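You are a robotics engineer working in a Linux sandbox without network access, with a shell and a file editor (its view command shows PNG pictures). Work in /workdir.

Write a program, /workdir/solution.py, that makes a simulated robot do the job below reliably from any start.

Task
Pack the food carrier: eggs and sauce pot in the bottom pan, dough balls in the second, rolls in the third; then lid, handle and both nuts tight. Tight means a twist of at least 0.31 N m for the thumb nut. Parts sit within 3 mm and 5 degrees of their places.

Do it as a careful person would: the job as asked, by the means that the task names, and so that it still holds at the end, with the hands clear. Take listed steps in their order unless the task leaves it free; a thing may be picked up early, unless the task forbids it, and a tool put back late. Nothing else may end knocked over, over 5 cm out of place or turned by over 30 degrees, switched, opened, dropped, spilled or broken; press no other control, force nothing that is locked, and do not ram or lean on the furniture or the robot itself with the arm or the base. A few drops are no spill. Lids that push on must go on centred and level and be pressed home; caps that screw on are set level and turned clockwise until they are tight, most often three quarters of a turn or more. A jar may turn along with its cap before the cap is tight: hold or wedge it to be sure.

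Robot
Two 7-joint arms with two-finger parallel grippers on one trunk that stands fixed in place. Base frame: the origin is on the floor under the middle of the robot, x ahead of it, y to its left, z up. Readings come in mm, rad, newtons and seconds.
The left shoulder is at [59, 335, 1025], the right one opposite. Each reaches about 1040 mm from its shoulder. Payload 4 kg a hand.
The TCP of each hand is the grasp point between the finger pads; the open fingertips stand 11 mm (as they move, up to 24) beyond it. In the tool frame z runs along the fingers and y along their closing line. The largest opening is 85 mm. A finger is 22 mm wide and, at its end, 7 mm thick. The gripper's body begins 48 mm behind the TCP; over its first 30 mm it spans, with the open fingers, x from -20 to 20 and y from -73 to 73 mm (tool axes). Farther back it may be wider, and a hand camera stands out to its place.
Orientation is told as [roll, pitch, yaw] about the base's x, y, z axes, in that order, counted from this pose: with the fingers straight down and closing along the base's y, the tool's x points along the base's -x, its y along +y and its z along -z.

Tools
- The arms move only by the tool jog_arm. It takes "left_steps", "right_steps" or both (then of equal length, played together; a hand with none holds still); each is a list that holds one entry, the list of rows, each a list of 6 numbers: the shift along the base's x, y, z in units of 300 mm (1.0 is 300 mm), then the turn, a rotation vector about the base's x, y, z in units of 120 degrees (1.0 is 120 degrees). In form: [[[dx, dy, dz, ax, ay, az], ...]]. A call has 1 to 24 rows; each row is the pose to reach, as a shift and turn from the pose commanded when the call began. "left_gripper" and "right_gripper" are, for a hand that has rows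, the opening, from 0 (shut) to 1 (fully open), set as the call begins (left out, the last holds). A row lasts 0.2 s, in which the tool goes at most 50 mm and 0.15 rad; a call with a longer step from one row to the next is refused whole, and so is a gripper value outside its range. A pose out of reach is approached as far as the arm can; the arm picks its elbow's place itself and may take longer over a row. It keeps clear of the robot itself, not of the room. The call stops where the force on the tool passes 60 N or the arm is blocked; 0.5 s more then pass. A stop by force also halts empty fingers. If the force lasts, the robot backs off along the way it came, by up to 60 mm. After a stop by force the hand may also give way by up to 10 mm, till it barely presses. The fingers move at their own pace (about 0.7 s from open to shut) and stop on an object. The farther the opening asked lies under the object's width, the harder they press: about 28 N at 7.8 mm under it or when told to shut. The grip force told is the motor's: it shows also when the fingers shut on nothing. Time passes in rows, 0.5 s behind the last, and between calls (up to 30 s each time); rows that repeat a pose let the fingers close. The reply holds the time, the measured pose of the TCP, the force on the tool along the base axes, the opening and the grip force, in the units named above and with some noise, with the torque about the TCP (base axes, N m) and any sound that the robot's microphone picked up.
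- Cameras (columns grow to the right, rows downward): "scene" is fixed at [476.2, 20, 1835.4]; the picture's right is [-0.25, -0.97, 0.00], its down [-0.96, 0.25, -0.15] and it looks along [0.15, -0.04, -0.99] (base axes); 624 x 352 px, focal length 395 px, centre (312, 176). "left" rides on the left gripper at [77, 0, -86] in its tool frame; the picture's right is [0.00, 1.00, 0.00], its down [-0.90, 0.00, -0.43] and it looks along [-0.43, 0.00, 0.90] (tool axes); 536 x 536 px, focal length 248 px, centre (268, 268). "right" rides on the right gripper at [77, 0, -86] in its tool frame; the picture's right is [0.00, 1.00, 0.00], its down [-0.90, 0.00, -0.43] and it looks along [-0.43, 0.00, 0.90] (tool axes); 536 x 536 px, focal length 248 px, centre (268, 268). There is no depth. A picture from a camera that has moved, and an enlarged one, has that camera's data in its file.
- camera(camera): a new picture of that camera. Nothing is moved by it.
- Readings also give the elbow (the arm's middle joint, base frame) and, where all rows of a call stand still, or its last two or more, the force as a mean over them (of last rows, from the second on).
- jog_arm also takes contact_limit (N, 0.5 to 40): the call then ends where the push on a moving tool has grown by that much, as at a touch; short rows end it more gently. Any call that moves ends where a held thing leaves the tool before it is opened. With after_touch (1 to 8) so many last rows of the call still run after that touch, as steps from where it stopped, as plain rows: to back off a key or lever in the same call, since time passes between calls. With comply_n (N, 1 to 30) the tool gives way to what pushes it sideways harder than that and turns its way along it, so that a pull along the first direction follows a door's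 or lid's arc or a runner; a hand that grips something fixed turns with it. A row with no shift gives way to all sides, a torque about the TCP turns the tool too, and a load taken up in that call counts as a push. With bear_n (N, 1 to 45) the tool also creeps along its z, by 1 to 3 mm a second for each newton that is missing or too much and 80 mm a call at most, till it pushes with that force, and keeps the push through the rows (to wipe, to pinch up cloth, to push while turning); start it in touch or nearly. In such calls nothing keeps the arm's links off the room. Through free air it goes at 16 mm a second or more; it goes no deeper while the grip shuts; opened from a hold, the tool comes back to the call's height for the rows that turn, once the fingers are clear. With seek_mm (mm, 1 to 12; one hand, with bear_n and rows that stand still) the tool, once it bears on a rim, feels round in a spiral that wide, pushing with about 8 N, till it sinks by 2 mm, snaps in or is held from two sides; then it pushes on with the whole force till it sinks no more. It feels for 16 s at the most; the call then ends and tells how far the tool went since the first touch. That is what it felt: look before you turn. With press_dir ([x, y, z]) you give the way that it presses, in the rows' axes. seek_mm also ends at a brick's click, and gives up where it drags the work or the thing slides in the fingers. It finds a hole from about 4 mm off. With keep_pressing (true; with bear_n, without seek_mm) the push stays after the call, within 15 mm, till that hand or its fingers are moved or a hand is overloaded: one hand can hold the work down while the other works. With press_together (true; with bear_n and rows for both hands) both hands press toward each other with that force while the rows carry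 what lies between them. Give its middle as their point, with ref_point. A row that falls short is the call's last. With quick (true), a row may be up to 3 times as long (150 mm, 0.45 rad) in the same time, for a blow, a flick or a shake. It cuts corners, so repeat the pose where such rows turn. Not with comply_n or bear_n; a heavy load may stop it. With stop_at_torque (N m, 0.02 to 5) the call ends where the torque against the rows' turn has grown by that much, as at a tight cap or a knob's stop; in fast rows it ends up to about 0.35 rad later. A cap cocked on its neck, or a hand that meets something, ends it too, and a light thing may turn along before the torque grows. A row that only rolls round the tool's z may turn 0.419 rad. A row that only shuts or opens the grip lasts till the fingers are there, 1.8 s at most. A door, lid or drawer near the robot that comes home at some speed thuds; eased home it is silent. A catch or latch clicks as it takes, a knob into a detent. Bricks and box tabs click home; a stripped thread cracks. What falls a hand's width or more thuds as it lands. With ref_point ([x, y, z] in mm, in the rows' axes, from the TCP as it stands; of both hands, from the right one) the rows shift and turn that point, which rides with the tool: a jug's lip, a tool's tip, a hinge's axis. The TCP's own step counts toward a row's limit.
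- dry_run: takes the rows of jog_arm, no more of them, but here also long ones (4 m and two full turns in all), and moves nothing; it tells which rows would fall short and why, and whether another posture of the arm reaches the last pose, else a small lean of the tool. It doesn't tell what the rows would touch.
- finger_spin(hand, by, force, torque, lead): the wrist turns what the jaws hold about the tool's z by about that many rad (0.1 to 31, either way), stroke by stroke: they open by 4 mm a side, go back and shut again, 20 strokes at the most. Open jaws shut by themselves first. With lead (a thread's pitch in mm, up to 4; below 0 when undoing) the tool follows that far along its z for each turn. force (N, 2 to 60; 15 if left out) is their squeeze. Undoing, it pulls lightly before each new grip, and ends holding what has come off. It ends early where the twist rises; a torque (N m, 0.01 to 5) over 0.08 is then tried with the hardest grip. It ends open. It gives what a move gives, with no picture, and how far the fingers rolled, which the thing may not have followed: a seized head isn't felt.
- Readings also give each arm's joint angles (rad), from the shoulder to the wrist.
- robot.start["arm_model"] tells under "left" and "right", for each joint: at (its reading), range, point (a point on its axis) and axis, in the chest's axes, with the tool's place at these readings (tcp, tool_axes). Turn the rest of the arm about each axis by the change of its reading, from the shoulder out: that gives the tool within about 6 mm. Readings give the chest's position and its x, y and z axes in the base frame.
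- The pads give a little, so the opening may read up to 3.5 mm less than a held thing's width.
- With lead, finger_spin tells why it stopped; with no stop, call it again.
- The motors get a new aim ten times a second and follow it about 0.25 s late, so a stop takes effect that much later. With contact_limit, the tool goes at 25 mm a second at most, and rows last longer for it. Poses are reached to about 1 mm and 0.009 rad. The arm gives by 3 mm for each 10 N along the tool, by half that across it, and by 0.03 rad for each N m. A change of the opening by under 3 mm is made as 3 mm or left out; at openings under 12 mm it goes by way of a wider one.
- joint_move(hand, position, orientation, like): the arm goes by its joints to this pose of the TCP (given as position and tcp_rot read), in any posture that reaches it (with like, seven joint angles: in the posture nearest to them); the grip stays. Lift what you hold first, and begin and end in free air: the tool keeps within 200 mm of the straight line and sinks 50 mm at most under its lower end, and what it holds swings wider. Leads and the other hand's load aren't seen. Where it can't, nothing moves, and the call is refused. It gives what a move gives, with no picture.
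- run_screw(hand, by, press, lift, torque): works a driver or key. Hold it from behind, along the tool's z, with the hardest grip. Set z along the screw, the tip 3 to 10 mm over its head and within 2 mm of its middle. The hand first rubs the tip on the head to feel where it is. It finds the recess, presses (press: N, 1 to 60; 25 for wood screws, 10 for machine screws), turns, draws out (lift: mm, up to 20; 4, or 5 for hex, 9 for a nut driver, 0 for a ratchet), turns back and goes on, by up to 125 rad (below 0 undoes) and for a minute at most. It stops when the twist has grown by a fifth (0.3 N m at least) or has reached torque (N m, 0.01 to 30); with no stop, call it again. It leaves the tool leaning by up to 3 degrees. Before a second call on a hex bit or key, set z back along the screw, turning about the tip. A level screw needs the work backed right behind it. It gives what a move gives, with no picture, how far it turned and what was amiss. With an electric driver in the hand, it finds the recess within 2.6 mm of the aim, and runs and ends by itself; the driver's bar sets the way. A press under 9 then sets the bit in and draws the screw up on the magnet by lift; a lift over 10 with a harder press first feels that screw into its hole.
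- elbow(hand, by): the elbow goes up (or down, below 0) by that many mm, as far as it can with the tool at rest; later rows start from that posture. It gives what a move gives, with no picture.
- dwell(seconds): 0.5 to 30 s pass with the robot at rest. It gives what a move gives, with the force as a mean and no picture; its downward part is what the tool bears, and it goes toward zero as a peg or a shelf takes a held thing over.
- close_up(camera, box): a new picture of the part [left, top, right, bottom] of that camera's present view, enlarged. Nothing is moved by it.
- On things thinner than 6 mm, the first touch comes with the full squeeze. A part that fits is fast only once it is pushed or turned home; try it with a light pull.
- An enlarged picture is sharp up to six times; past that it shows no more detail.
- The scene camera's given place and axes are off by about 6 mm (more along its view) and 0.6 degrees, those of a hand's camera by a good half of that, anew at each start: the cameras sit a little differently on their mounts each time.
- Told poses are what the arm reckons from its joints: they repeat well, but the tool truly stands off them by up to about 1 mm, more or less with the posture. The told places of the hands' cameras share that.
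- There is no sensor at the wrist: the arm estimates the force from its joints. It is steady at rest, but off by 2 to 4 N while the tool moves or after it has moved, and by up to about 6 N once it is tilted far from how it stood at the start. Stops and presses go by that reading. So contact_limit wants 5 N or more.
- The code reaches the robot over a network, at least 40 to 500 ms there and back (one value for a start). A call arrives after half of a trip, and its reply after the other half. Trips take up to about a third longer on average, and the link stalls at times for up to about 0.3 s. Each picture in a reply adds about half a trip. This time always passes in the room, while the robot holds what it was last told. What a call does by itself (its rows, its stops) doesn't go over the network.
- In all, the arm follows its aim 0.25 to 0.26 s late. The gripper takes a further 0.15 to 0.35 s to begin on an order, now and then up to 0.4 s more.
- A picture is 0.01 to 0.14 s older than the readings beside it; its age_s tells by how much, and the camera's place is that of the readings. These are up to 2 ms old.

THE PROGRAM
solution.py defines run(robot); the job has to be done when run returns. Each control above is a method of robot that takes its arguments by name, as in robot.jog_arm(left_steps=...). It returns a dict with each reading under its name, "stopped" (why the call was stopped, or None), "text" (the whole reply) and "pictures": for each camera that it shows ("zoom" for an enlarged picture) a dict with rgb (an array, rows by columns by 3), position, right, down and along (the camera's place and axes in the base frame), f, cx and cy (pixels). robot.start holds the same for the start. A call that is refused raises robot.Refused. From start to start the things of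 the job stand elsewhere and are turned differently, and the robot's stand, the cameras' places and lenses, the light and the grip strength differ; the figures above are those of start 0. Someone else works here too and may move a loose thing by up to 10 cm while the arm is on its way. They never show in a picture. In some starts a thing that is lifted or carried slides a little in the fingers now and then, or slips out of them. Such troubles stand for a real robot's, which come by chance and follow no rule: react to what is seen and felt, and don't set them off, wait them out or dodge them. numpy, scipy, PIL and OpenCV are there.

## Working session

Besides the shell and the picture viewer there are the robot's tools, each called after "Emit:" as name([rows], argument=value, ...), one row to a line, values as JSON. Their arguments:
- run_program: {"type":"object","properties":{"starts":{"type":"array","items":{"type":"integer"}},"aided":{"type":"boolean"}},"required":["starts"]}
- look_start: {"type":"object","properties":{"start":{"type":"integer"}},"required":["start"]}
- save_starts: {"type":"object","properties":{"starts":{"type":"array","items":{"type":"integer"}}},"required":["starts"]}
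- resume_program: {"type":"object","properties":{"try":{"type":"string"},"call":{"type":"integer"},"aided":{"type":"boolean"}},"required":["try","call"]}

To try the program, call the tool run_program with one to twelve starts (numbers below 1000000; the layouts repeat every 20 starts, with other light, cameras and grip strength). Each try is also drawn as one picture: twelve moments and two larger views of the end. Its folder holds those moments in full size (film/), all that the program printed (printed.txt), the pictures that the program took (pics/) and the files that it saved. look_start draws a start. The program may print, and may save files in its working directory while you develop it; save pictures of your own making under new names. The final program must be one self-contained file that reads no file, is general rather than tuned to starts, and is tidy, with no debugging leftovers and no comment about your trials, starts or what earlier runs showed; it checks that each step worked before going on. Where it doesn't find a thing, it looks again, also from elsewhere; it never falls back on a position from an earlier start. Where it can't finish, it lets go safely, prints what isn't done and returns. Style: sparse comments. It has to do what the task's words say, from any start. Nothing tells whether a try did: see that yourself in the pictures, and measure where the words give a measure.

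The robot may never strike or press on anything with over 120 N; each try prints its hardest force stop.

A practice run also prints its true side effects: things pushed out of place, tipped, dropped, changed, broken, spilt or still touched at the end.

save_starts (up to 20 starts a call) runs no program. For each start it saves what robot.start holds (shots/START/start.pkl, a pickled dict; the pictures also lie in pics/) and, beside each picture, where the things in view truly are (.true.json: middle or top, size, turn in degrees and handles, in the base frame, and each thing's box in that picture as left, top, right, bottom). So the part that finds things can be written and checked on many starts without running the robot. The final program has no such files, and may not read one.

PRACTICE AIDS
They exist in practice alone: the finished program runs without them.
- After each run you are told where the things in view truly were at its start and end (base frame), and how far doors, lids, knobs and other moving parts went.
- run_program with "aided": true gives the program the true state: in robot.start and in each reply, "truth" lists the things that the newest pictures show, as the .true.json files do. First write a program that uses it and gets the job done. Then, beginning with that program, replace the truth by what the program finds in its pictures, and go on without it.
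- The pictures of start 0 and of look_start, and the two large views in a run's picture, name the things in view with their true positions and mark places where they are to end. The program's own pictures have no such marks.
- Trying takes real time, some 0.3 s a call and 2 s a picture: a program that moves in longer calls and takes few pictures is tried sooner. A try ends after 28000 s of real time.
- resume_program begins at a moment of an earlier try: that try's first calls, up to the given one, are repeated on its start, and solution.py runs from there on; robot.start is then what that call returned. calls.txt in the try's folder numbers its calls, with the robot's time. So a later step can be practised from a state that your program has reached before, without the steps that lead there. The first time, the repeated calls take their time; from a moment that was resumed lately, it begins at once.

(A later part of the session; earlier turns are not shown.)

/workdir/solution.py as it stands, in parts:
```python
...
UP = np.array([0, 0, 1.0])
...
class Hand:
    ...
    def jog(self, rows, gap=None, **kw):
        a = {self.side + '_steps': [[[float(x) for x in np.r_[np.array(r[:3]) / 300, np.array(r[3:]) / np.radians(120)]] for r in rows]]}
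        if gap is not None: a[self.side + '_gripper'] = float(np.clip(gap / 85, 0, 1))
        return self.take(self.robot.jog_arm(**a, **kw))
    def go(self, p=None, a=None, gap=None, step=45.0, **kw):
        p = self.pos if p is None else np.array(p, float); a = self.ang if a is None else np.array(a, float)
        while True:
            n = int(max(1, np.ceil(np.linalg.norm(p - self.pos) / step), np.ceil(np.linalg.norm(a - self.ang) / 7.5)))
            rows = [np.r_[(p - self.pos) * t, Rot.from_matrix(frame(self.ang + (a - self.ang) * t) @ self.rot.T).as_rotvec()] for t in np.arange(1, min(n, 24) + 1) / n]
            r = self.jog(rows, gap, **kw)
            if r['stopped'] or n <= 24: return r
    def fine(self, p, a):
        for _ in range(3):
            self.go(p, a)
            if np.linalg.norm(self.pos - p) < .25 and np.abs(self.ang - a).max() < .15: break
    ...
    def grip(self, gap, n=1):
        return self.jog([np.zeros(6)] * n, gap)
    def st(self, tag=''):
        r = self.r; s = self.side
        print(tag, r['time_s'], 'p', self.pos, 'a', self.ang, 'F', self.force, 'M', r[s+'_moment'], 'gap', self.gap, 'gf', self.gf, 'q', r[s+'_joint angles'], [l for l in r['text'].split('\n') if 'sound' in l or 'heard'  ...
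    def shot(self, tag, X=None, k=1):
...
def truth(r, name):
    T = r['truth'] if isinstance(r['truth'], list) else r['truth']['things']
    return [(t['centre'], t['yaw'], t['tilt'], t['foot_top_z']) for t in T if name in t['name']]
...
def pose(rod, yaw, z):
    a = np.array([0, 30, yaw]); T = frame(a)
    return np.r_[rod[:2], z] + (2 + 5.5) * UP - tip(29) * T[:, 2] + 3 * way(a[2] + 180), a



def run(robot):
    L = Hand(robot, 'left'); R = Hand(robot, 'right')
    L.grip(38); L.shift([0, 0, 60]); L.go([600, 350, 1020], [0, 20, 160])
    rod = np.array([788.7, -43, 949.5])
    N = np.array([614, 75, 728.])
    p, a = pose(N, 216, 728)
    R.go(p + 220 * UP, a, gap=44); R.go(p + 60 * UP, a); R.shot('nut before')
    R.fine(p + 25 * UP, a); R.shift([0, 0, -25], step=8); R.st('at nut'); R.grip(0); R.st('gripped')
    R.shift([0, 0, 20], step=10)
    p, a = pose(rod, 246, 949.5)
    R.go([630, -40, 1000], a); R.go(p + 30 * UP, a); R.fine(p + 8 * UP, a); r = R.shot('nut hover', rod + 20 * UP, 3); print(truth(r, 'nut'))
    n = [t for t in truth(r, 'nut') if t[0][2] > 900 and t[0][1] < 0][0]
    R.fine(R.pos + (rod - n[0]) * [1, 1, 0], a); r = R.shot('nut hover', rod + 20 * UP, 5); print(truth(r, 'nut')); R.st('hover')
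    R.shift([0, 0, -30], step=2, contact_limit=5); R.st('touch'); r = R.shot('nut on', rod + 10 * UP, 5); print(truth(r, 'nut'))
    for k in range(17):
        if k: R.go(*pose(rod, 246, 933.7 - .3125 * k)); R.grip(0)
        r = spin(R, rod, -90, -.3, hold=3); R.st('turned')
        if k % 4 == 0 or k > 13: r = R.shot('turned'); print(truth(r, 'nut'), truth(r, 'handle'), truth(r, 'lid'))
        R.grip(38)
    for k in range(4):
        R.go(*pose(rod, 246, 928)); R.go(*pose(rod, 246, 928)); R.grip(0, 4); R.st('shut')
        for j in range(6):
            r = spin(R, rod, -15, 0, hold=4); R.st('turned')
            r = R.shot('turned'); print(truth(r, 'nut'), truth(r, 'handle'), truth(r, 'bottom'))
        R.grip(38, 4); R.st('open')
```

```bash
cd /workdir; sed 's/ q \[.*//; s/\.0\([],)]\)/\1/g' runs/014_start0/printed.txt | cut -c1-190 | head -75
```

```text
at nut 395.6 p [606.6  70.6 756.1] a [  0.    30.02 216.13] F [ 0.6 -0.1 -0.9] M [0.1, -0.03, -0.18] gap 45.6 gf 0.0
gripped 397.8 p [606.8  70.5 756.6] a [  0.    30.08 216.07] F [ 0.6 -0.1 -0.7] M [0.11, -0.06, -0.14] gap 29.5 gf 27.4
[([788, 123, 937], 132, 0, [929, 945]), ([789, -43, 965], -60, 0, [957, 973])]
[([788, 123, 937], 132, 0, [929, 945]), ([788, -43, 965], -60, 0, [957, 973])]
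hover 411.4 p [784.8 -50.5 986.2] a [ -0.11  30.19 245.98] F [ 0.1 -1.2 -0.9] M [0.19, -0.03, -0.23] gap 29.5 gf 27.7
   STOP stopped in row 13 (right hand): the force on the tool changed by as much as was asked; the commanded pose now lies on the row's line, as far along as the tool got
touch 415.7 p [785.3 -50.8 962.8] a [  0.    30.19 245.98] F [ 0.2 -1.6  0.1] M [0.28, -0.07, -0.04] gap 29.5 gf 27.6
[([788, 123, 937], 132, 0, [929, 945]), ([789, -43, 942], -59, 0, [934, 950])]
turned 420.1 p [780.7 -39.3 962.2] a [ -0.17  30.31 155.39] F [ 2.8  0.6 -2.5] M [-0.13, -0.28, -0.02] gap 29.3 gf 27.8
[([788, 123, 937], 132, 0, [929, 945]), ([789, -43, 941], -149, 0, [933, 949])] [([788, 40, 939], -90, 1, [903, 975])] [([788, 40, 909], -90, 1, [894, 924])]
turned 431.2 p [780.3 -39.3 961.7] a [  0.    30.19 156.3 ] F [-0.3 -0.2 -2.4] M [-0.06, -0.29, -0.11] gap 29.3 gf 27.5
turned 441.8 p [780.7 -39.  961.2] a [  0.    30.02 155.79] F [-1.8 -0.6 -0.7] M [-0.02, -0.14, -0.1] gap 29.3 gf 27.8
turned 452.5 p [780.6 -39.2 960.4] a [  0.11  29.91 156.02] F [-1.6  0.2 -2.4] M [-0.03, -0.45, -0.07] gap 29.3 gf 27.9
turned 462.9 p [779.9 -39.1 960.8] a [  0.    30.02 156.13] F [-0.9 -1.1 -1.5] M [-0.03, -0.32, -0.17] gap 28.8 gf 28.1
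[([788, 123, 937], 132, 0, [929, 945]), ([789, -43, 940], -143, 0, [932, 948])] [([788, 40, 939], -90, 1, [902, 975])] [([788, 40, 909], -90, 1, [894, 924])]
turned 474.0 p [781.8 -40.1 959.7] a [ -0.23  30.19 155.9 ] F [ 3.4 -1.5 -1.3] M [0.29, -0.19, 0.13] gap 28.1 gf 28.4
turned 484.8 p [780.4 -39.3 959.7] a [  0.    30.14 155.9 ] F [-1.  -0.1 -2.6] M [0.1, -0.34, 0] gap 28.1 gf 28.2
turned 495.3 p [780.5 -39.2 959.6] a [  0.34  30.02 156.07] F [-1.8 -1.4 -2.2] M [-0.07, -0.4, 0.1] gap 28.1 gf 27.9
turned 505.5 p [780.6 -39.6 958.8] a [ -0.11  30.08 156.3 ] F [-1.1  0.1 -1.8] M [-0.13, -0.31, 0.22] gap 28.1 gf 28.0
[([788, 123, 937], 132, 0, [929, 945]), ([789, -43, 939], -135, 0, [931, 947])] [([788, 40, 939], -91, 1, [903, 975])] [([788, 40, 909], -90, 1, [894, 924])]
turned 516.5 p [780.4 -39.1 958.7] a [  0.    30.08 155.9 ] F [-1.7 -0.8 -1.3] M [0.08, -0.26, -0.14] gap 27.6 gf 27.4
turned 527.4 p [780.5 -39.6 958.4] a [  0.29  29.91 156.42] F [ 0.8 -0.2 -1.3] M [-0.04, -0.22, 0.3] gap 28.3 gf 27.8
turned 537.8 p [780.9 -39.4 959.1] a [  0.4   30.19 156.93] F [-1.8 -0.5 -1.8] M [-0.16, -0.45, 0.32] gap 28.8 gf 27.4
turned 548.7 p [781.7 -39.7 958.3] a [  0.69  30.14 156.82] F [-2.7 -2.7 -2.3] M [-0.17, -0.35, 0.39] gap 28.3 gf 27.3
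[([788, 123, 937], 132, 0, [929, 945]), ([788, -43, 939], 138, 0, [931, 947])] [([789, 40, 939], -91, 1, [903, 974])] [([788, 39, 909], -90, 1, [893, 925])]
turned 560.0 p [779.5 -38.8 957.5] a [  0.52  29.97 156.99] F [-3.6 -2.7 -2.3] M [-0.1, -0.42, 0.43] gap 28.1 gf 27.6
turned 570.0 p [779.9 -39.2 957.9] a [  0.29  30.08 156.59] F [-0.9 -1.6 -1.7] M [0.08, -0.21, 0.24] gap 28.1 gf 27.8
[([788, 123, 937], 131, 0, [929, 945]), ([788, -43, 939], 135, 0, [931, 947])] [([789, 40, 939], -91, 1, [903, 974])] [([788, 40, 909], -90, 1, [893, 925])]
turned 581.5 p [780.  -39.2 957.2] a [  0.11  29.91 156.42] F [-2.4 -2.2 -2.1] M [-0.24, -0.34, 0.15] gap 30.0 gf 28.1
[([789, 123, 937], 132, 0, [929, 945]), ([788, -43, 939], 108, 0, [930, 947])] [([789, 40, 939], -91, 1, [903, 974])] [([788, 40, 909], -90, 1, [893, 925])]
turned 593.1 p [779.6 -39.  957.3] a [ -0.17  30.19 155.73] F [-2.6 -1.6 -3.2] M [-0.15, -0.33, -0.25] gap 28.1 gf 28.0
[([789, 123, 937], 141, 0, [929, 945]), ([788, -43, 939], 86, 1, [930, 947])] [([789, 40, 939], -91, 1, [903, 974])] [([788, 39, 909], -90, 1, [893, 925])]
shut 602.6 p [784.8 -51.7 957.1] a [ -0.11  30.08 245.69] F [-3.3  0.  -0.6] M [0.17, -0.18, -0.19] gap 28.1 gf 27.6
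turned 604.8 p [783.4 -49.4 957. ] a [  0.17  30.48 231.6 ] F [ 2.3  1.6 -1. ] M [0.42, -0.1, 0.25] gap 29.5 gf 27.7
[([789, 123, 937], 141, 0, [929, 945]), ([788, -43, 939], 87, 1, [930, 947])] [([789, 40, 939], -91, 1, [903, 974])] [([788, 40, 839], -90, 0, [728, 949])]
turned 607.8 p [781.1 -48.4 956.7] a [  0.    30.37 215.9 ] F [-0.7  1.6 -1.4] M [0.38, -0.03, 0.12] gap 29.5 gf 27.6
[([789, 123, 937], 141, 0, [929, 945]), ([788, -43, 939], 87, 1, [930, 947])] [([789, 40, 939], -91, 1, [903, 974])] [([788, 40, 839], -90, 0, [728, 949])]
turned 610.6 p [779.1 -46.8 956.6] a [ -0.17  30.02 200.78] F [-1.8  0.1 -2.2] M [0.6, 0.01, 0.11] gap 28.1 gf 27.7
[([789, 123, 937], 141, 0, [929, 945]), ([788, -43, 938], 87, 0, [930, 946])] [([789, 40, 939], -91, 1, [903, 974])] [([788, 40, 839], -90, 0, [728, 949])]
turned 613.5 p [778.  -44.1 956.8] a [ -0.11  29.79 185.99] F [-5.9 -0.3 -1.8] M [0.17, -0.11, 0.18] gap 27.6 gf 28.1
[([789, 123, 937], 143, 0, [929, 945]), ([788, -43, 938], 74, 0, [930, 946])] [([789, 40, 939], -91, 1, [903, 974])] [([789, 40, 839], -90, 0, [728, 949])]
turned 616.5 p [778.2 -41.5 956.9] a [  0.11  30.14 171.37] F [-7.6 -2.3 -2.6] M [0.23, -0.54, 0.46] gap 28.1 gf 27.6
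[([789, 123, 937], 144, 0, [929, 945]), ([789, -43, 938], 61, 0, [930, 946])] [([789, 40, 939], -91, 1, [903, 974])] [([789, 40, 839], -90, 0, [728, 949])]
turned 619.3 p [780.  -39.1 956.5] a [ -0.11  30.19 155.62] F [-3.2 -1.  -1.8] M [0.05, -0.22, -0.09] gap 29.3 gf 28.0
[([789, 123, 937], 150, 0, [929, 945]), ([789, -43, 938], 52, 0, [930, 946])] [([789, 40, 939], -91, 1, [903, 974])] [([789, 40, 839], -90, 0, [728, 949])]
open 622.1 p [780.6 -38.3 956.8] a [ -0.11  30.19 155.62] F [-0.6 -0.9 -1.6] M [0.03, -0.25, -0.09] gap 37.9 gf 0.1
shut 629.3 p [785.5 -50.8 956.1] a [ -0.11  29.68 246.38] F [-0.8 -1.4 -0.7] M [0.27, -0.21, -0.04] gap 28.8 gf 27.9
turned 631.5 p [783.9 -49.2 956.4] a [  0.23  29.91 231.43] F [ 0.8  2.1 -0.4] M [0.17, -0.18, 0.02] gap 28.8 gf 27.8
[([789, 123, 937], 155, 0, [929, 945]), ([789, -43, 938], 35, 0, [930, 946])] [([789, 40, 939], -91, 1, [903, 974])] [([789, 40, 839], -90, 0, [728, 949])]
turned 634.4 p [782.3 -48.1 956.1] a [ -0.29  29.91 216.36] F [ 1.3  3.1 -1.4] M [0.28, -0.19, 0.11] gap 30.0 gf 28.0
[([789, 123, 937], 158, 0, [929, 946]), ([789, -43, 938], 35, 1, [930, 947])] [([789, 40, 939], -91, 1, [903, 974])] [([789, 40, 839], -90, 0, [728, 949])]
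turned 637.3 p [779.2 -46.9 955.8] a [ -0.11  29.34 201.29] F [-5.7 -1.1 -1.2] M [0.23, -0.24, 0.05] gap 29.3 gf 27.8
[([789, 123, 937], 158, 0, [929, 945]), ([789, -43, 938], 34, 0, [930, 946])] [([789, 40, 939], -91, 1, [903, 974])] [([789, 40, 839], -90, 0, [728, 949])]
turned 640.1 p [777.9 -45.2 956.3] a [  0.23  29.51 185.99] F [-8.9 -1.4 -0.7] M [0.07, -0.3, -0.11] gap 27.6 gf 27.8
[([789, 122, 937], 159, 0, [929, 945]), ([791, -44, 938], 29, 0, [930, 946])] [([790, 39, 938], -90, 0, [903, 972])] [([790, 39, 839], -89, 0, [728, 949])]
turned 643.0 p [778.1 -42.  956. ] a [  0.23  29.51 170.97] F [-5.2  0.  -2.1] M [0.02, -0.09, -0.19] gap 27.6 gf 27.8
[([789, 122, 937], 159, 0, [929, 945]), ([791, -44, 938], 14, 0, [930, 946])] [([790, 38, 938], -90, 0, [903, 972])] [([790, 39, 839], -89, 0, [728, 949])]
turned 646.0 p [779.2 -38.7 956. ] a [  0.17  29.51 156.19] F [-3.8  0.6 -1.6] M [-0.22, -0.08, -0.07] gap 27.6 gf 27.5
[([789, 122, 937], 159, 0, [929, 945]), ([791, -44, 938], -1, 0, [930, 946])] [([790, 38, 938], -90, 0, [903, 972])] [([790, 39, 839], -89, 0, [728, 949])]
open 648.9 p [781.5 -38.8 956.1] a [  0.17  29.51 156.19] F [-0.1 -1.8 -2.6] M [-0.06, -0.23, -0.14] gap 37.9 gf 0.0
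shut 655.5 p [787.3 -52.3 955.9] a [  0.11  29.79 245.58] F [ 2.4 -0.1  0.2] M [0.11, -0.18, -0.29] gap 27.6 gf 27.3
turned 657.7 p [785.2 -51.3 955.5] a [  0.    30.02 230.91] F [ 4.2 -0.4 -0.1] M [0.27, -0.1, -0.07] gap 27.6 gf 28.0
[([789, 122, 937], 159, 0, [929, 945]), ([791, -44, 938], -16, 0, [930, 946])] [([790, 39, 938], -90, 0, [903, 972])] [([790, 39, 839], -89, 0, [728, 949])]
turned 660.6 p [783.2 -49.6 955.9] a [  0.    30.31 215.9 ] F [ 5.5  2.2 -0.1] M [0.16, 0.04, -0.26] gap 27.6 gf 27.6
[([789, 122, 937], 159, 0, [929, 945]), ([791, -44, 938], -31, 0, [930, 946])] [([790, 39, 938], -90, 0, [903, 972])] [([790, 39, 839], -89, 0, [728, 949])]
turned 663.7 p [782.  -47.4 955.6] a [ -0.11  30.08 200.78] F [ 5.3  1.6 -0.4] M [0.12, -0.19, -0.01] gap 27.6 gf 27.8
[([789, 121, 937], 159, 0, [929, 945]), ([790, -45, 938], -46, 0, [930, 946])] [([789, 39, 938], -90, 0, [903, 972])] [([790, 38, 839], -89, 0, [728, 949])]
turned 666.5 p [780.1 -45.7 955.6] a [ -0.17  30.08 185.82] F [ 6.2  0.8 -1.5] M [0.14, -0.23, -0.09] gap 27.6 gf 28.0
[([789, 121, 937], 159, 0, [929, 945]), ([789, -45, 938], -61, 0, [930, 946])] [([789, 38, 938], -91, 0, [903, 972])] [([789, 38, 839], -90, 0, [728, 949])]
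turned 669.3 p [780.2 -43.4 955.5] a [ -0.11  30.02 170.91] F [ 3.7 -0.3 -1.6] M [0.12, -0.31, -0.03] gap 27.6 gf 28.3
[([789, 121, 937], 159, 0, [929, 945]), ([789, -45, 938], -76, 0, [930, 946])] [([789, 38, 938], -91, 0, [903, 972])] [([789, 38, 839], -90, 0, [728, 949])]
turned 672.2 p [780.3 -41.4 955.4] a [  0.    29.91 155.9 ] F [ 4.8 -0.3 -2.6] M [0.08, -0.19, 0.06] gap 27.6 gf 28.1
[([789, 120, 937], 158, 0, [929, 945]), ([789, -46, 938], -91, 0, [930, 946])] [([789, 38, 938], -91, 0, [903, 972])] [([789, 37, 839], -90, 0, [728, 949])]
open 675.6 p [780.3 -41.4 955.4] a [  0.11  29.91 155.96] F [-1.1 -1.1 -2.7] M [0.13, -0.33, 0.05] gap 37.9 gf 0.1
shut 682.6 p [786.  -51.3 955.4] a [  0.    30.08 245.81] F [ 2.8 -1.2 -0.2] M [0.31, -0.23, 0.04] gap 27.6 gf 27.9
```

```bash
cd /workdir; tail -2 runs/014_start0/calls.txt; python3 - <<'EOF'
s=open('solution.py').read()
s=s[:s.index('def run(')]+'''
def arc(h, rod, y0, y1, z, hold=0):
    n = int(np.ceil(abs(y1 - y0) / 8.2)); p0, a0 = pose(rod, y0, z)
    rows = [np.r_[pose(rod, y0 + (y1 - y0) * t, z)[0] - p0, np.radians((y1 - y0) * t) * UP] for t in np.arange(1, n + 1) / n]
    return h.jog(rows + rows[-1:] * hold)

def run(robot):
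    L = Hand(robot, 'left'); R = Hand(robot, 'right')
    A, B = np.array([789.3, 120, 949.5]), np.array([785.5, -46, 949.5])
    R.go(*pose(B, 246, 929)); R.fine(*pose(B, 246, 929)); R.grip(0); R.st('R holds')
    p, a = pose(A, 110, 929)
    L.go(p + 60 * UP, a, gap=38); L.fine(p + 20 * UP, a); L.fine(p, a); L.grip(0); L.st('L holds')
    for k in range(5):
        for h, rod, y0, y1, park in ((L, A, 200, 110, 110), (R, B, 246, 156, 246)):
            h.grip(38)
            if park != y0: arc(h, rod, park, y0, 929)
            h.go(*pose(rod, y0, 929)); h.grip(0, 4); h.st(h.side + ' shut')
            for j in range(3):
                arc(h, rod, y0 - 30 * j, y0 - 30 * j - 30, 929, 4); h.st(h.side + ' turned')
                r = h.shot('turned', rod, 3); print(truth(r, 'nut'), truth(r, 'handle'), truth(r, 'bottom'))
            if park != y1:
                h.grip(38); arc(h, rod, y1, park, 929); h.go(*pose(rod, park, 929)); h.grip(0)
    print(h.r['text'])
'''
open('solution.py','w').write(s)
EOF
```

```text
380 699.6 s camera
381 702.4 s jog_arm
```

Emit:
resume_program(try="014_start0", call=381, aided=true)

```text
start 0: the program ran to its end; ended at 932 s after 128 calls; force stops 0; side effects: carrier nut is still touched; carrier nut is still touched; picture: runs/015_start0/film.png
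truly, at the start (base frame, mm): stacking pan middle [629.0, 305.0, 757.0], turned -90.0 degrees; stacking pan middle [799.0, 305.0, 757.0], turned -90.0 degrees; boiled egg middle [594.0, -113.0, 748.0], turned -88.0 degrees; boiled egg middle [594.0, -198.0, 748.0], turned -88.0 degrees; sauce pot middle [594.0, -280.0, 747.0], turned -90.0 degrees; dough ball middle [678.0, -107.0, 745.0], turned -84.0 degrees; dough ball middle [678.0, -182.0, 745.0], turned -84.0 degrees; dough ball middle [678.0, -257.0, 745.0], turned -84.0 degrees; knotted roll middle [674.0, -345.0, 748.0], turned -90.0 degrees; knotted roll middle [764.0, -345.0, 748.0], turned -90.0 degrees; carrier lid middle [804.0, -175.0, 742.0], turned -90.0 degrees; carrier handle middle [744.0, 450.0, 763.0], turned 0.0 degrees; thumb nut middle [614.0, 140.0, 736.0], turned -90.0 degrees; thumb nut middle [614.0, 75.0, 736.0], turned -90.0 degrees; carrier parts board middle [714.0, 40.0, 725.0], turned -90.0 degrees; bottom pan middle [789.0, 40.0, 839.0], turned -90.0 degrees
truly, at the end (base frame, mm): stacking pan middle [787.0, 37.0, 818.0], turned -91.0 degrees; stacking pan middle [787.0, 36.0, 871.0], turned -91.0 degrees; boiled egg middle [594.0, -113.0, 748.0], turned -88.0 degrees; boiled egg middle [594.0, -198.0, 748.0], turned -88.0 degrees; sauce pot middle [594.0, -280.0, 747.0], turned -90.0 degrees; dough ball middle [678.0, -107.0, 745.0], turned -84.0 degrees; dough ball middle [678.0, -182.0, 745.0], turned -84.0 degrees; dough ball middle [678.0, -257.0, 745.0], turned -84.0 degrees; knotted roll middle [674.0, -345.0, 748.0], turned -90.0 degrees; knotted roll middle [764.0, -345.0, 748.0], turned -90.0 degrees; carrier lid middle [787.0, 36.0, 908.0], turned -91.0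 degrees; carrier handle middle [787.0, 36.0, 937.0], turned -92.0 degrees; thumb nut middle [789.0, 119.0, 937.0], turned -53.0 degrees; thumb nut middle [785.0, -47.0, 937.0], turned -59.0 degrees; bottom pan middle [787.0, 36.0, 839.0], turned -91.0 degrees; carrier parts board middle [714.0, 40.0, 725.0], turned -90.0 degrees
11  29.91 109.78] F [ 0.  -0.5  0.7] M [0.19, -0.41, 0.29] gap 28.8 gf 27.8 q [-0.093, 1.127, -0.817, 0.56, 0.297, 1.295, 0.972] []
[([789.0, 119.0, 937.0], -54.0, 0, [929.0, 945.0]), ([785.0, -47.0, 937.0], -58.0, 0, [929.0, 945.0])] [([787.0, 36.0, 937.0], -92.0, 0, [903.0, 972.0])] [([787.0, 36.0, 839.0], -91.0, 0, [728.0, 949.0])]
right shut 914.2 p [781.8 -54.5 957.7] a [  0.17  29.62 245.98] F [1.4 0.7 0.5] M [0.23, -0.1, -0.37] gap 29.5 gf 27.4 q [0.026, 1.107, -0.768, 0.588, 0.312, 1.206, 0.792] []
right turned 916.7 p [778.3 -51.4 957.4] a [  0.52  30.02 216.59] F [-1.7 -0.2 -1.2] M [-0.08, -0.22, 0.04] gap 29.5 gf 28.0 q [0.089, 0.918, -0.559, 0.948, 0.393, 0.855, 0.115] []
[([789.0, 119.0, 937.0], -54.0, 0, [929.0, 945.0]), ([785.0, -47.0, 937.0], -59.0, 0, [929.0, 945.0])] [([787.0, 36.0, 937.0], -92.0, 0, [903.0, 972.0])] [([787.0, 36.0, 839.0], -91.0, 0, [728.0, 949.0])]
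right turned 920.0 p [776.7 -47.3 957.7] a [  0.4   29.91 186.51] F [ 0.8 -2.3 -1.3] M [0.22, -0.21, 0.5] gap 28.1 gf 27.7 q [0.353, 0.871, -0.22, 0.944, 0.449, 0.88, -0.55] []
[([789.0, 119.0, 937.0], -54.0, 0, [929.0, 945.0]), ([785.0, -47.0, 937.0], -59.0, 0, [929.0, 945.0])] [([787.0, 36.0, 937.0], -92.0, 0, [903.0, 972.0])] [([787.0, 36.0, 839.0], -91.0, 0, [728.0, 949.0])]
right turned 923.3 p [777.4 -42.8 957.8] a [  0.11  29.79 155.9 ] F [ 0.   0.1 -2. ] M [-0.13, -0.4, -0.11] gap 29.5 gf 27.9 q [0.545, 1.031, 0.007, 0.585, 0.44, 1.243, -1.047] []
[([789.0, 119.0, 937.0], -54.0, 0, [929.0, 945.0]), ([785.0, -47.0, 937.0], -59.0, 0, [929.0, 945.0])] [([787.0, 36.0, 937.0], -92.0, 0, [903.0, 972.0])] [([787.0, 36.0, 839.0], -91.0, 0, [728.0, 949.0])]
time_s: 931.5
left_position: [786.2, 128.1, 957.0]
left_tcp_rot: [-0.002, 0.52, 1.917]
left_ft_force: [0.2, -0.1, 0.8]
left_mean force: [0.26, 0.24, 1.0]
left_moment: [0.16, -0.35, 0.3]
left_finger_gap: 28.8
left_grip_force: 27.5
left_joint angles: [-0.093, 1.126, -0.817, 0.56, 0.297, 1.295, 0.97]
left_elbow: [436.1, 371.9, 1209.9]
right_position: [782.0, -54.3, 957.2]
right_tcp_rot: [-0.003, 0.527, -1.992]
right_ft_force: [1.5, 0.5, -0.3]
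right_mean force: [0.64, 0.74, -0.17]
right_moment: [0.11, 0.25, -0.12]
right_finger_gap: 29.5
right_grip_force: 27.4
right_joint angles: [0.016, 1.112, -0.792, 0.592, 0.325, 1.203, 0.792]
right_elbow: [434.9, -331.2, 1215.0]
right joints allow a turn about the tool's z of: [4.014, -2.443]
chest position: [0.1, -0.1, 1024.8]
chest axes: [[1.0, 0.0, 0.0], [0.0, 1.0, 0.0], [0.0, 0.0, 1.0]]
```

```bash
cd /workdir; sed 's/ q \[.*//; s/\.0\([],)]\)/\1/g; s/ p \[[^]]*\]//; s/, 0, \[9[0-9][0-9], 9[0-9][0-9]\])/)/g; s/ \[(\[78., 3., 839.*//' runs/015_start0/printed.txt | cut -c1-130 | head -72
```

```text
R holds 711.6 a [  0.4   30.19 246.21] F [ 0.8 -1.6  0.1] M [0.35, -0.1, -0.13] gap 27.6 gf 28.4
L holds 723.3 a [ -0.11  29.91 109.89] F [-0.6 -0.1  0.2] M [0.11, 0.03, 0.26] gap 30.0 gf 27.7
left shut 731.4 a [  0.23  30.02 199.69] F [ 0.2  0.8 -1.6] M [-0.13, -0.05, 0.25] gap 30.0 gf 27.7
left turned 733.9 a [  0.    30.19 169.94] F [ 2.2 -0.2 -1.4] M [-0.04, 0.01, 0.34] gap 30.0 gf 28.0
[([789, 120, 937], 128), ([785, -46, 937], 179)] [([787, 37, 938], -92)]
left turned 737.2 a [ -0.34  30.02 139.69] F [1.7 0.8 0.1] M [0.09, 0.05, 0.27] gap 30.0 gf 28.2
[([789, 120, 937], 98), ([785, -46, 937], 179)] [([787, 37, 938], -92)]
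left turned 741.4 a [ -0.23  30.02 109.84] F [-0.8  2.   0.5] M [0.21, -0.1, 0.28] gap 30.0 gf 27.7
[([789, 120, 937], 68), ([786, -46, 937], 179)] [([787, 37, 938], -92)]
right shut 746.9 a [  0.    30.14 245.98] F [ 1.4 -2.1  0.3] M [0.3, -0.18, -0.04] gap 27.6 gf 28.0
right turned 749.5 a [ -0.06  30.19 215.96] F [ 0.5  0.  -0.6] M [0.11, -0.17, -0.08] gap 27.6 gf 27.7
[([789, 119, 937], 68), ([785, -46, 937], 149)] [([787, 37, 938], -92)]
right turned 752.8 a [ -0.29  30.08 185.99] F [-0.3 -0.4 -1.7] M [0.08, -0.26, -0.12] gap 27.6 gf 27.8
[([789, 119, 937], 68), ([785, -47, 937], 119)] [([787, 37, 938], -92)]
right turned 756.0 a [ -0.29  29.91 155.62] F [-1.7 -1.7 -2.2] M [0.26, -0.45, -0.08] gap 27.6 gf 27.7
[([789, 119, 937], 68), ([785, -47, 937], 88)] [([787, 37, 938], -92)]
left shut 774.4 a [  0.    30.19 200.03] F [ 2.2 -2.1 -2. ] M [-0.09, -0.14, 0.22] gap 30.0 gf 27.6
left turned 776.9 a [ -0.23  30.31 169.88] F [ 4.  -2.4 -3.1] M [-0.09, -0.2, 0.39] gap 30.0 gf 28.1
[([789, 119, 937], 38), ([785, -47, 937], 89)] [([787, 37, 938], -92)]
left turned 780.2 a [ -0.52  30.08 139.92] F [-0.4 -2.1 -0.8] M [-0.04, -0.27, 0.15] gap 30.0 gf 27.5
[([789, 119, 937], 8), ([785, -47, 937], 89)] [([787, 37, 938], -92)]
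left turned 783.4 a [ -0.29  30.19 109.72] F [ 0.  -0.3 -0.1] M [-0.1, 0.04, 0.23] gap 30.0 gf 27.9
[([789, 120, 937], -22), ([785, -46, 937], 89)] [([787, 37, 938], -92)]
right shut 790.0 a [ -0.4   29.68 245.81] F [ 0.1 -0.7 -0.1] M [0.2, -0.04, -0.09] gap 27.6 gf 27.9
right turned 792.6 a [ -0.4   29.79 215.61] F [ 1.7 -0.6 -0.7] M [0.26, -0.05, 0] gap 27.6 gf 27.7
[([789, 120, 937], -22), ([785, -46, 937], 58)] [([787, 37, 938], -92)]
right turned 795.9 a [ -0.4   29.79 185.42] F [ 1.5  0.4 -2.1] M [0.15, -0.35, -0.01] gap 27.6 gf 28.2
[([789, 119, 937], -22), ([785, -46, 937], 28)] [([787, 37, 938], -92)]
right turned 799.1 a [ -0.4   29.68 155.5 ] F [ 2.2 -1.2 -2.2] M [0.03, -0.27, -0.12] gap 27.6 gf 27.7
[([789, 119, 937], -22), ([785, -46, 937], -2)] [([787, 37, 938], -92)]
left shut 815.7 a [  0.    30.08 199.8 ] F [ 1.5 -1.5 -2.6] M [-0.14, -0.23, 0.41] gap 30.0 gf 27.3
left turned 818.3 a [ -0.29  29.97 170.  ] F [ 1.7 -2.2 -2.1] M [0, -0.03, 0.3] gap 27.6 gf 27.7
[([789, 120, 937], -33), ([785, -46, 937], -2)] [([787, 37, 938], -92)]
left turned 821.6 a [  0.23  30.19 140.78] F [-0.4 -0.9 -0.4] M [0.05, -0.12, 0.82] gap 28.8 gf 27.8
[([789, 120, 937], -55), ([785, -46, 937], -2)] [([787, 37, 938], -92)]
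left turned 825.0 a [  0.    30.02 110.12] F [ 1.2  2.1 -1.2] M [-0.07, -0.08, 0.2] gap 28.8 gf 28.0
[([789, 120, 937], -55), ([785, -46, 937], -2)] [([787, 37, 938], -92)]
right shut 830.6 a [  0.17  29.79 246.44] F [ 2.6 -0.3 -0.5] M [0.19, -0.03, -0.09] gap 27.6 gf 28.0
right turned 833.2 a [  0.11  30.08 216.59] F [ 5.2  0.3 -0.4] M [0.29, 0.06, 0.06] gap 27.6 gf 27.8
[([789, 119, 937], -55), ([785, -46, 937], -31)] [([787, 37, 938], -92)]
right turned 836.5 a [  0.23  30.08 186.79] F [ 2.1 -1.6 -0.7] M [0.35, -0.48, 0.33] gap 28.1 gf 27.6
[([789, 119, 937], -55), ([785, -46, 937], -58)] [([787, 37, 937], -92)]
right turned 839.8 a [ -0.17  29.68 156.19] F [-1.4 -0.7 -1.3] M [0.07, -0.34, -0.02] gap 29.5 gf 27.6
[([789, 119, 937], -55), ([785, -46, 937], -58)] [([787, 37, 937], -92)]
left shut 856.7 a [  0.11  30.08 200.09] F [ 1.  -1.3 -1. ] M [0.03, 0.16, 0.17] gap 28.8 gf 28.2
left turned 860.0 a [  0.    29.79 170.28] F [-0.2 -1.3 -2.9] M [0.22, -0.1, 0.46] gap 30.0 gf 27.4
[([789, 120, 937], -55), ([785, -46, 937], -58)] [([787, 37, 937], -92)]
left turned 864.0 a [  0.06  30.08 140.43] F [ 1.9 -1.7 -0.9] M [-0.01, -0.09, 0.78] gap 28.8 gf 27.7
[([789, 120, 937], -55), ([785, -46, 937], -58)] [([787, 37, 937], -92)]
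left turned 867.4 a [ -0.29  29.91 109.89] F [-1.2  1.8 -0.8] M [0.16, -0.2, 0.18] gap 28.8 gf 27.8
[([789, 119, 937], -55), ([785, -46, 937], -58)] [([787, 37, 937], -92)]
right shut 873.2 a [ -0.11  30.08 245.81] F [-0.7 -1.1  1. ] M [0.13, 0.11, -0.05] gap 29.3 gf 28.1
right turned 875.8 a [  0.4   30.19 216.7 ] F [-0.1  1.3 -1.1] M [0.27, -0.24, 0.19] gap 30.0 gf 27.6
[([789, 119, 937], -54), ([785, -47, 937], -58)] [([787, 37, 937], -92)]
right turned 879.0 a [  0.29  30.08 187.02] F [-1.4 -1.1 -1.9] M [0.04, -0.18, 0.3] gap 28.1 gf 28.1
[([789, 119, 937], -54), ([785, -47, 937], -59)] [([787, 37, 937], -92)]
right turned 882.4 a [  0.29  29.91 156.3 ] F [-1.2 -1.6 -2.6] M [-0.01, -0.38, -0.09] gap 29.5 gf 27.5
[([789, 119, 937], -54), ([785, -47, 937], -59)] [([787, 36, 937], -92)]
left shut 899.2 a [  0.    29.91 199.8 ] F [ 0.7 -1.  -3.1] M [0.01, -0.3, 0.15] gap 28.8 gf 27.6
left turned 901.9 a [  0.    30.08 170.11] F [ 0.8 -0.5 -2.6] M [0.15, -0.14, 0.3] gap 30.0 gf 27.5
[([789, 119, 937], -54), ([785, -47, 937], -59)] [([787, 36, 937], -92)]
left turned 905.2 a [  0.29  30.02 140.49] F [ 0.7  0.3 -0.4] M [-0.27, 0.03, 0.58] gap 28.8 gf 27.8
[([789, 119, 937], -54), ([785, -47, 937], -58)] [([787, 36, 937], -92)]
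left turned 908.5 a [ -0.11  29.91 109.78] F [ 0.  -0.5  0.7] M [0.19, -0.41, 0.29] gap 28.8 gf 27.8
[([789, 119, 937], -54), ([785, -47, 937], -58)] [([787, 36, 937], -92)]
right shut 914.2 a [  0.17  29.62 245.98] F [1.4 0.7 0.5] M [0.23, -0.1, -0.37] gap 29.5 gf 27.4
right turned 916.7 a [  0.52  30.02 216.59] F [-1.7 -0.2 -1.2] M [-0.08, -0.22, 0.04] gap 29.5 gf 28.0
[([789, 119, 937], -54), ([785, -47, 937], -59)] [([787, 36, 937], -92)]
right turned 920.0 a [  0.4   29.91 186.51] F [ 0.8 -2.3 -1.3] M [0.22, -0.21, 0.5] gap 28.1 gf 27.7
[([789, 119, 937], -54), ([785, -47, 937], -59)] [([787, 36, 937], -92)]
right turned 923.3 a [  0.11  29.79 155.9 ] F [ 0.   0.1 -2. ] M [-0.13, -0.4, -0.11] gap 29.5 gf 27.9
[([789, 119, 937], -54), ([785, -47, 937], -59)] [([787, 36, 937], -92)]
```

```bash
cd /workdir; df -h . | tail -1; free -g | head -2; python3 - <<'EOF'
import pickle, numpy as np
np.set_printoptions(suppress=True,linewidth=200,precision=2)
s=pickle.load(open('shots/0/start.pkl','rb'))
print(s.keys()); print(s['arm_model']['left']); print({k:(v if k!='rgb' else v.shape) for k,v in s['pictures']['left'].items()})
L=pickle.load(open('runs/010_start0/log.pkl','rb'))
print(L[1]['truth'])
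for n in range(20):
    s=pickle.load(open(f'shots/{n}/start.pkl','rb'))
    print(n,s['left_position'],np.degrees(s['left_tcp_rot']).round(),s['right_position'],np.degrees(s['right_tcp_rot']).round(),s['chest position'],s['pictures']['left']['f'],s['left_finger_gap'])
EOF
```

```text
/dev/vda        252G  2.0G   80G   3% /
               total        used        free      shared  buff/cache   available
Mem:               3           0           3           0           0           3
dict_keys(['stopped', 'text', 'time_s', 'left_position', 'left_tcp_rot', 'left_ft_force', 'left_moment', 'left_finger_gap', 'left_grip_force', 'left_joint angles', 'left_elbow', 'right_position', 'right_tcp_rot', 'right_ft_force', 'right_moment', 'right_finger_gap', 'right_grip_force', 'right_joint angles', 'right_elbow', 'chest position', 'chest axes', 'pictures', 'arm_model'])
{'at': [-0.26267, 0.63233, -1.09135, 1.31964, 0.55397, 1.50604, 2.36475], 'range': [[-3.05433, 3.05433], [-2.19911, 2.19911], [-3.05433, 3.05433], [0.03491, 2.53073], [-3.05433, 3.05433], [-2.04204, 2.04204], [-3.05433, 3.05433]], 'point': [[60.0, 330.0, -128.4], [58.6, 335.2, 0.0], [177.0, 373.6, 169.7], [293.5, 401.9, 342.7], [438.4, 252.3, 332.8], [513.8, 178.2, 326.1], [514.0, 178.1, 158.6]], 'axis': [[0.0, 0.0, -1.0], [-0.2596, 0.9657, 0.0], [0.5708, 0.1534, 0.8066], [0.5714, 0.6313, -0.5244], [0.713, -0.6982, -0.0636], [0.6997, 0.7144, 0.0008], [0.0013, -0.0002, -1.0]], 'slides': [False, False, False, False, False, False, False], 'tcp': [514.1, 178.0, 16.6], 'tool_axes': [[-1.0, -0.002, -0.0013], [-0.002, 1.0, -0.0002], [0.0013, -0.0002, -1.0]]}
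{'position': array([ 439.2,  177.9, 1128.7]), 'right': array([-0.,  1.,  0.]), 'down': array([0.9 , 0.  , 0.43]), 'along': array([ 0.43,  0.  , -0.9 ]), 'f': 248.2, 'cx': 268.0, 'cy': 268.0, 'age_s': 0.096, 'rgb': (536, 536, 3)}
[{'name': 'stacking pan', 'centre': [629.0, 305.0, 757.0], 'size': [193.0, 140.0, 58.0], 'yaw': -90.0, 'tilt': 0, 'foot_top_z': [728.0, 786.0]}, {'name': 'stacking pan', 'centre': [799.0, 305.0, 757.0], 'size': [193.0, 140.0, 58.0], 'yaw': -90.0, 'tilt': 0, 'foot_top_z': [728.0, 786.0]}, {'name': 'boiled egg', 'centre': [594.0, -113.0, 748.0], 'size': [55.0, 42.0, 42.0], 'yaw': -88.0, 'tilt': 8, 'foot_top_z': [724.0, 773.0]}, {'name': 'boiled egg', 'centre': [594.0, -198.0, 748.0], 'size': [55.0, 42.0, 42.0], 'yaw': -88.0, 'tilt': 8, 'foot_top_z': [724.0, 773.0]}, {'name': 'sauce pot', 'centre': [594.0, -280.0, 747.0], 'size': [42.0, 42.0, 39.0], 'yaw': -90.0, 'tilt': 0, 'foot_top_z': [728.0, 767.0]}, {'name': 'dough ball', 'centre': [678.0, -107.0, 745.0], 'size': [44.0, 43.0, 40.0], 'yaw': -84.0, 'tilt': 18, 'foot_top_z': [717.0, 773.0]}, {'name': 'dough ball', 'centre': [678.0, -182.0, 745.0], 'size': [44.0, 43.0, 40.0], 'yaw': -84.0, 'tilt': 18, 'foot_top_z': [717.0, 773.0]}, {'name': 'dough ball', 'centre': [678.0, -257.0, 745.0], 'size': [44.0, 43.0, 40.0], 'yaw': -84.0, 'tilt': 18, 'foot_top_z': [717.0, 773.0]}, {'name': 'knotted roll', 'centre': [674.0, -345.0, 748.0], 'size': [71.0, 54.0, 40.0], 'yaw': -90.0, 'tilt': 0, 'foot_top_z': [728.0, 768.0]}, {'name': 'knotted roll', 'centre': [764.0, -345.0, 748.0], 'size': [71.0, 54.0, 40.0], 'yaw': -90.0, 'tilt': 0, 'foot_top_z': [728.0, 768.0]}, {'name': 'carrier lid', 'centre': [804.0, -175.0, 742.0], 'size': [142.0, 142.0, 28.0], 'yaw': -90.0, 'tilt': 0, 'foot_top_z': [728.0, 756.0], 'handles':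 [[804.0, -175.0, 752.0]]}, {'name': 'carrier handle', 'centre': [744.0, 450.0, 763.0], 'size': [194.0, 34.0, 69.0], 'yaw': 0.0, 'tilt': 0, 'foot_top_z': [728.0, 797.0], 'handles': [[744.0, 450.0, 788.0]]}, {'name': 'thumb nut', 'centre': [614.0, 140.0, 736.0], 'size': [30.0, 30.0, 16.0], 'yaw': -90.0, 'tilt': 0, 'foot_top_z': [728.0, 744.0]}, {'name': 'thumb nut', 'centre': [614.0, 75.0, 736.0], 'size': [30.0, 30.0, 16.0], 'yaw': -90.0, 'tilt': 0, 'foot_top_z': [728.0, 744.0]}, {'name': 'bottom pan', 'centre': [789.0, 40.0, 839.0], 'size': [196.0, 144.0, 221.0], 'yaw': -90.0, 'tilt': 0, 'foot_top_z': [728.0, 949.0]}, {'name': 'carrier parts board', 'centre': [714.0, 40.0, 725.0], 'size': [920.0, 340.0, 11.0], 'yaw': -90.0, 'tilt': 0, 'foot_top_z': [720.0, 731.0]}]
0 [514.1, 177.8, 1041.4] [ 0. -0.  0.] [479.0, -257.2, 1045.1] [ 0. -0. -0.] [0.1, -0.1, 1024.8] 248.2 85.2
1 [524.0, 143.8, 1035.7] [ 0.  0. -0.] [481.2, -252.6, 1069.3] [ 0.  0. -0.] [-0.2, -0.1, 1024.9] 248.2 85.1
2 [506.0, 198.3, 1054.0] [-0.  0.  0.] [494.7, -225.2, 1061.5] [ 0. -0.  0.] [-0.1, -0.0, 1024.6] 248.2 85.3
3 [429.6, 162.9, 1056.4] [ 0.  0. -0.] [414.5, -198.6, 1085.0] [ 0.  0. -0.] [0.1, -0.0, 1024.9] 248.2 85.1
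4 [438.2, 138.2, 1061.5] [-0. -0.  0.] [471.1, -271.5, 1023.9] [ 0. -0. -0.] [-0.1, 0.1, 1024.8] 248.2 85.1
5 [440.1, 135.0, 1074.4] [0. 0. 0.] [559.6, -285.1, 981.1] [-0. -0.  0.] [-0.1, 0.0, 1024.7] 248.2 85.2
6 [442.9, 126.3, 1047.8] [-0. -0.  0.] [500.1, -211.9, 1011.2] [0. 0. 0.] [0.0, 0.0, 1024.8] 248.2 85.1
7 [506.0, 197.4, 979.8] [0. 0. 0.] [490.4, -236.4, 989.9] [ 0. -0. -0.] [0.2, 0.0, 1024.8] 248.2 85.2
8 [502.2, 207.7, 1014.5] [0. 0. 0.] [473.6, -266.7, 1058.8] [ 0.  0. -0.] [0.1, -0.0, 1024.9] 248.2 85.1
9 [441.3, 128.3, 1079.0] [ 0.  0. -0.] [489.6, -235.4, 1032.4] [ 0. -0. -0.] [-0.0, 0.1, 1025.0] 248.2 85.0
10 [494.7, 224.9, 1053.7] [ 0.  0. -0.] [471.9, -269.6, 1019.6] [ 0.  0. -0.] [0.2, 0.1, 1024.7] 248.2 85.1
11 [433.4, 154.1, 1082.7] [0. 0. 0.] [499.9, -299.1, 1015.7] [ 0.  0. -0.] [-0.1, -0.0, 1024.9] 248.2 85.2
12 [429.8, 162.8, 1054.4] [0. 0. 0.] [535.2, -326.8, 992.8] [ 0. -0.  0.] [0.1, -0.0, 1024.7] 248.2 85.3
13 [520.5, 156.8, 985.7] [0. 0. 0.] [474.3, -265.6, 1009.6] [ 0. -0. -0.] [-0.0, -0.0, 1024.9] 248.2 85.1
14 [434.1, 153.0, 1049.9] [0. 0. 0.] [501.6, -210.0, 1045.0] [ 0. -0.  0.] [-0.0, -0.0, 1024.7] 248.2 85.2
15 [520.9, 153.3, 1000.3] [ 0.  0. -0.] [479.7, -255.4, 1053.7] [ 0.  0. -0.] [-0.1, -0.1, 1024.7] 248.2 85.2
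16 [500.2, 212.1, 1060.3] [-0.  0.  0.] [503.6, -205.5, 979.0] [ 0. -0. -0.] [0.0, 0.2, 1024.8] 248.2 85.2
17 [440.5, 131.6, 1051.8] [0. 0. 0.] [461.4, -288.1, 1036.3] [ 0. -0. -0.] [-0.1, -0.0, 1024.9] 248.2 85.2
18 [520.2, 155.7, 995.4] [0. 0. 0.] [475.7, -263.8, 1019.2] [ 0.  0. -0.] [-0.1, -0.1, 1024.8] 248.2 85.2
19 [430.9, 161.7, 1057.7] [ 0. -0. -0.] [410.2, -206.9, 1084.7] [0. 0. 0.] [-0.0, 0.0, 1024.7] 248.2 85.1
```

```bash
cd /workdir; python3 - <<'EOF'
import pickle, numpy as np
from scipy.spatial.transform import Rotation as Rot
np.set_printoptions(suppress=True,linewidth=200,precision=2)
s,c=np.sin(np.radians(25.5)),np.cos(np.radians(25.5))
CAMR=np.array([[0,1,0],[-c,0,-s],[-s,0,c]]).T
DOWN = np.diag([-1.0, 1.0, -1.0])
for run in ('010_start0','014_start0'):
  L=pickle.load(open(f'runs/{run}/log.pkl','rb'))
  for e in L[::2]:
    p=e['pic']; T=np.array([p['right'],p['down'],p['along']]).T@CAMR.T
    R=Rot.from_euler('xyz',e['ang'],degrees=True).as_matrix()@DOWN
    print(e['tag'].ljust(14),e['side'],e['ang'].round(),'off',p['position']-e['pos']-T@[76.8,0,-85.85],'rot',np.degrees(Rot.from_matrix(R.T@T).as_rotvec()))
for n in range(8):
    st=pickle.load(open(f'shots/{n}/start.pkl','rb'))
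    for sd in('left','right'):
        p=st['pictures'][sd]; T=np.array([p['right'],p['down'],p['along']]).T@CAMR.T
        print(n,sd,p['position']-st[sd+'_position']-T@[76.8,0,-85.85],end=' ')
    print()
print(repr(p['right']), np.set_printoptions(precision=6), p['right'],p['down'],p['along'],p['position'])
EOF
```

```text
survey         left [  0.  20. 180.] off [1.7  0.61 1.77] rot [ 0.07  0.12 -0.03]
rodL           left [ -0.  26. 160.] off [1.48 0.79 1.69] rot [-0.1   0.26 -0.02]
pan before     left [  1.  26. 115.] off [1.86 0.62 1.7 ] rot [ 0.11 -0.1  -0.06]
pan hover      left [  0.  26. 115.] off [1.76 0.5  1.53] rot [0.02 0.04 0.04]
ear            left [ -0.  26. 116.] off [1.98 0.34 1.39] rot [-0.02 -0.01  0.06]
pan seat       left [  0.  26. 116.] off [1.77 0.36 1.48] rot [ 0.04 -0.11  0.1 ]
pan before     left [  0.  26. 115.] off [0.93 0.11 1.08] rot [ 0.   -0.13  0.06]
pan hover      left [  0.  26. 115.] off [1.91 0.48 1.44] rot [0.06 0.03 0.06]
ear            left [  0.  26. 116.] off [1.99 0.6  1.1 ] rot [ 0.02 -0.03  0.08]
pan seat       left [  0.  26. 116.] off [1.92 0.11 1.67] rot [-0.06 -0.07  0.09]
lid before     right [  0.  28. 207.] off [-0.01  0.39  0.15] rot [-0.07  0.06  0.19]
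lid hover      right [ -0.  28. 207.] off [ 0.    0.66 -0.51] rot [ 0.02 -0.    0.01]
lid done       right [ -0.  28. 207.] off [0.66 0.15 0.09] rot [-0.1   0.11  0.05]
handle held    left [-25.   8. 180.] off [1.95 0.53 1.79] rot [0.14 0.06 0.01]
hole           left [-25.   8.  90.] off [1.98 0.3  1.46] rot [0.03 0.05 0.05]
handle done    left [-25.   8.  90.] off [ 1.92 -0.52  3.31] rot [0.11 0.01 0.05]
nut before     right [  0.  30. 216.] off [ 0.44  0.28 -0.09] rot [0.03 0.01 0.04]
nut hover      right [ -0.  30. 246.] off [ 0.25  0.2  -0.24] rot [0.04 0.05 0.02]
turned         right [ -0.  30. 155.] off [0.12 0.64 0.04] rot [ 0.04 -0.03  0.05]
turned         right [ -0.  30. 156.] off [ 0.19  0.8  -0.16] rot [-0.05 -0.04  0.14]
turned         right [  0.  30. 157.] off [ 0.01  0.6  -0.29] rot [-0.04  0.04  0.07]
turned         right [ -0.  30. 156.] off [-0.22  0.47 -0.24] rot [0.09 0.04 0.01]
turned         right [  0.  30. 216.] off [-0.05  0.48 -0.05] rot [-0.03  0.13  0.08]
turned         right [ -0.  30. 186.] off [ 0.2   0.57 -0.35] rot [-0.04 -0.01  0.05]
turned         right [ -0.  30. 156.] off [ 0.23  0.55 -0.12] rot [-0.04 -0.    0.06]
turned         right [ -0.  30. 216.] off [ 0.28  0.43 -0.03] rot [0.06 0.04 0.04]
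turned         right [  0.  30. 186.] off [-0.06  0.25 -0.13] rot [ 0.08 -0.03  0.03]
turned         right [  0.  30. 156.] off [-0.05  0.46 -0.03] rot [ 0.07 -0.01 -0.02]
turned         right [  0.  30. 216.] off [ 0.15  0.61 -0.28] rot [0.04 0.04 0.08]
turned         right [ -0.  30. 186.] off [0.1  0.25 0.21] rot [0.04 0.03 0.07]
turned         right [  0.  30. 156.] off [ 0.12  0.62 -0.01] rot [0.   0.01 0.01]
turned         right [ -0.  30. 216.] off [0.09 0.27 0.16] rot [-0.03  0.05  0.05]
turned         right [ -1.  30. 185.] off [ 0.24  0.28 -0.01] rot [ 0.04 -0.03  0.07]
turned         right [ -0.  30. 156.] off [0.06 0.74 0.05] rot [ 0.02 -0.05  0.03]
0 left [1.98 0.22 1.53] 0 right [-0.1   0.4  -0.16] 
1 left [-1.4   0.28  1.06] 1 right [-0.16 -0.23  0.2 ] 
2 left [-0.95  0.88  1.01] 2 right [-0.3  -0.2  -0.06] 
3 left [ 1.81 -0.83 -0.85] 3 right [ 0.42 -0.1  -0.01] 
4 left [1.32 0.97 1.16] 4 right [-0.07  0.18 -0.03] 
5 left [0.93 0.58 1.38] 5 right [0.04 0.23 0.08] 
6 left [ 0.39 -1.56  1.25] 6 right [ 0.41 -0.15 -0.05] 
7 left [-0.06  1.53  1.1 ] 7 right [-0.26  0.04  0.05] 
array([0., 1., 0.]) None [0.0035 1.     0.0001] [ 0.9009 -0.0031  0.4341] [ 0.4341 -0.0014 -0.9009] [ 413.  -236.1 1075.5]
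```

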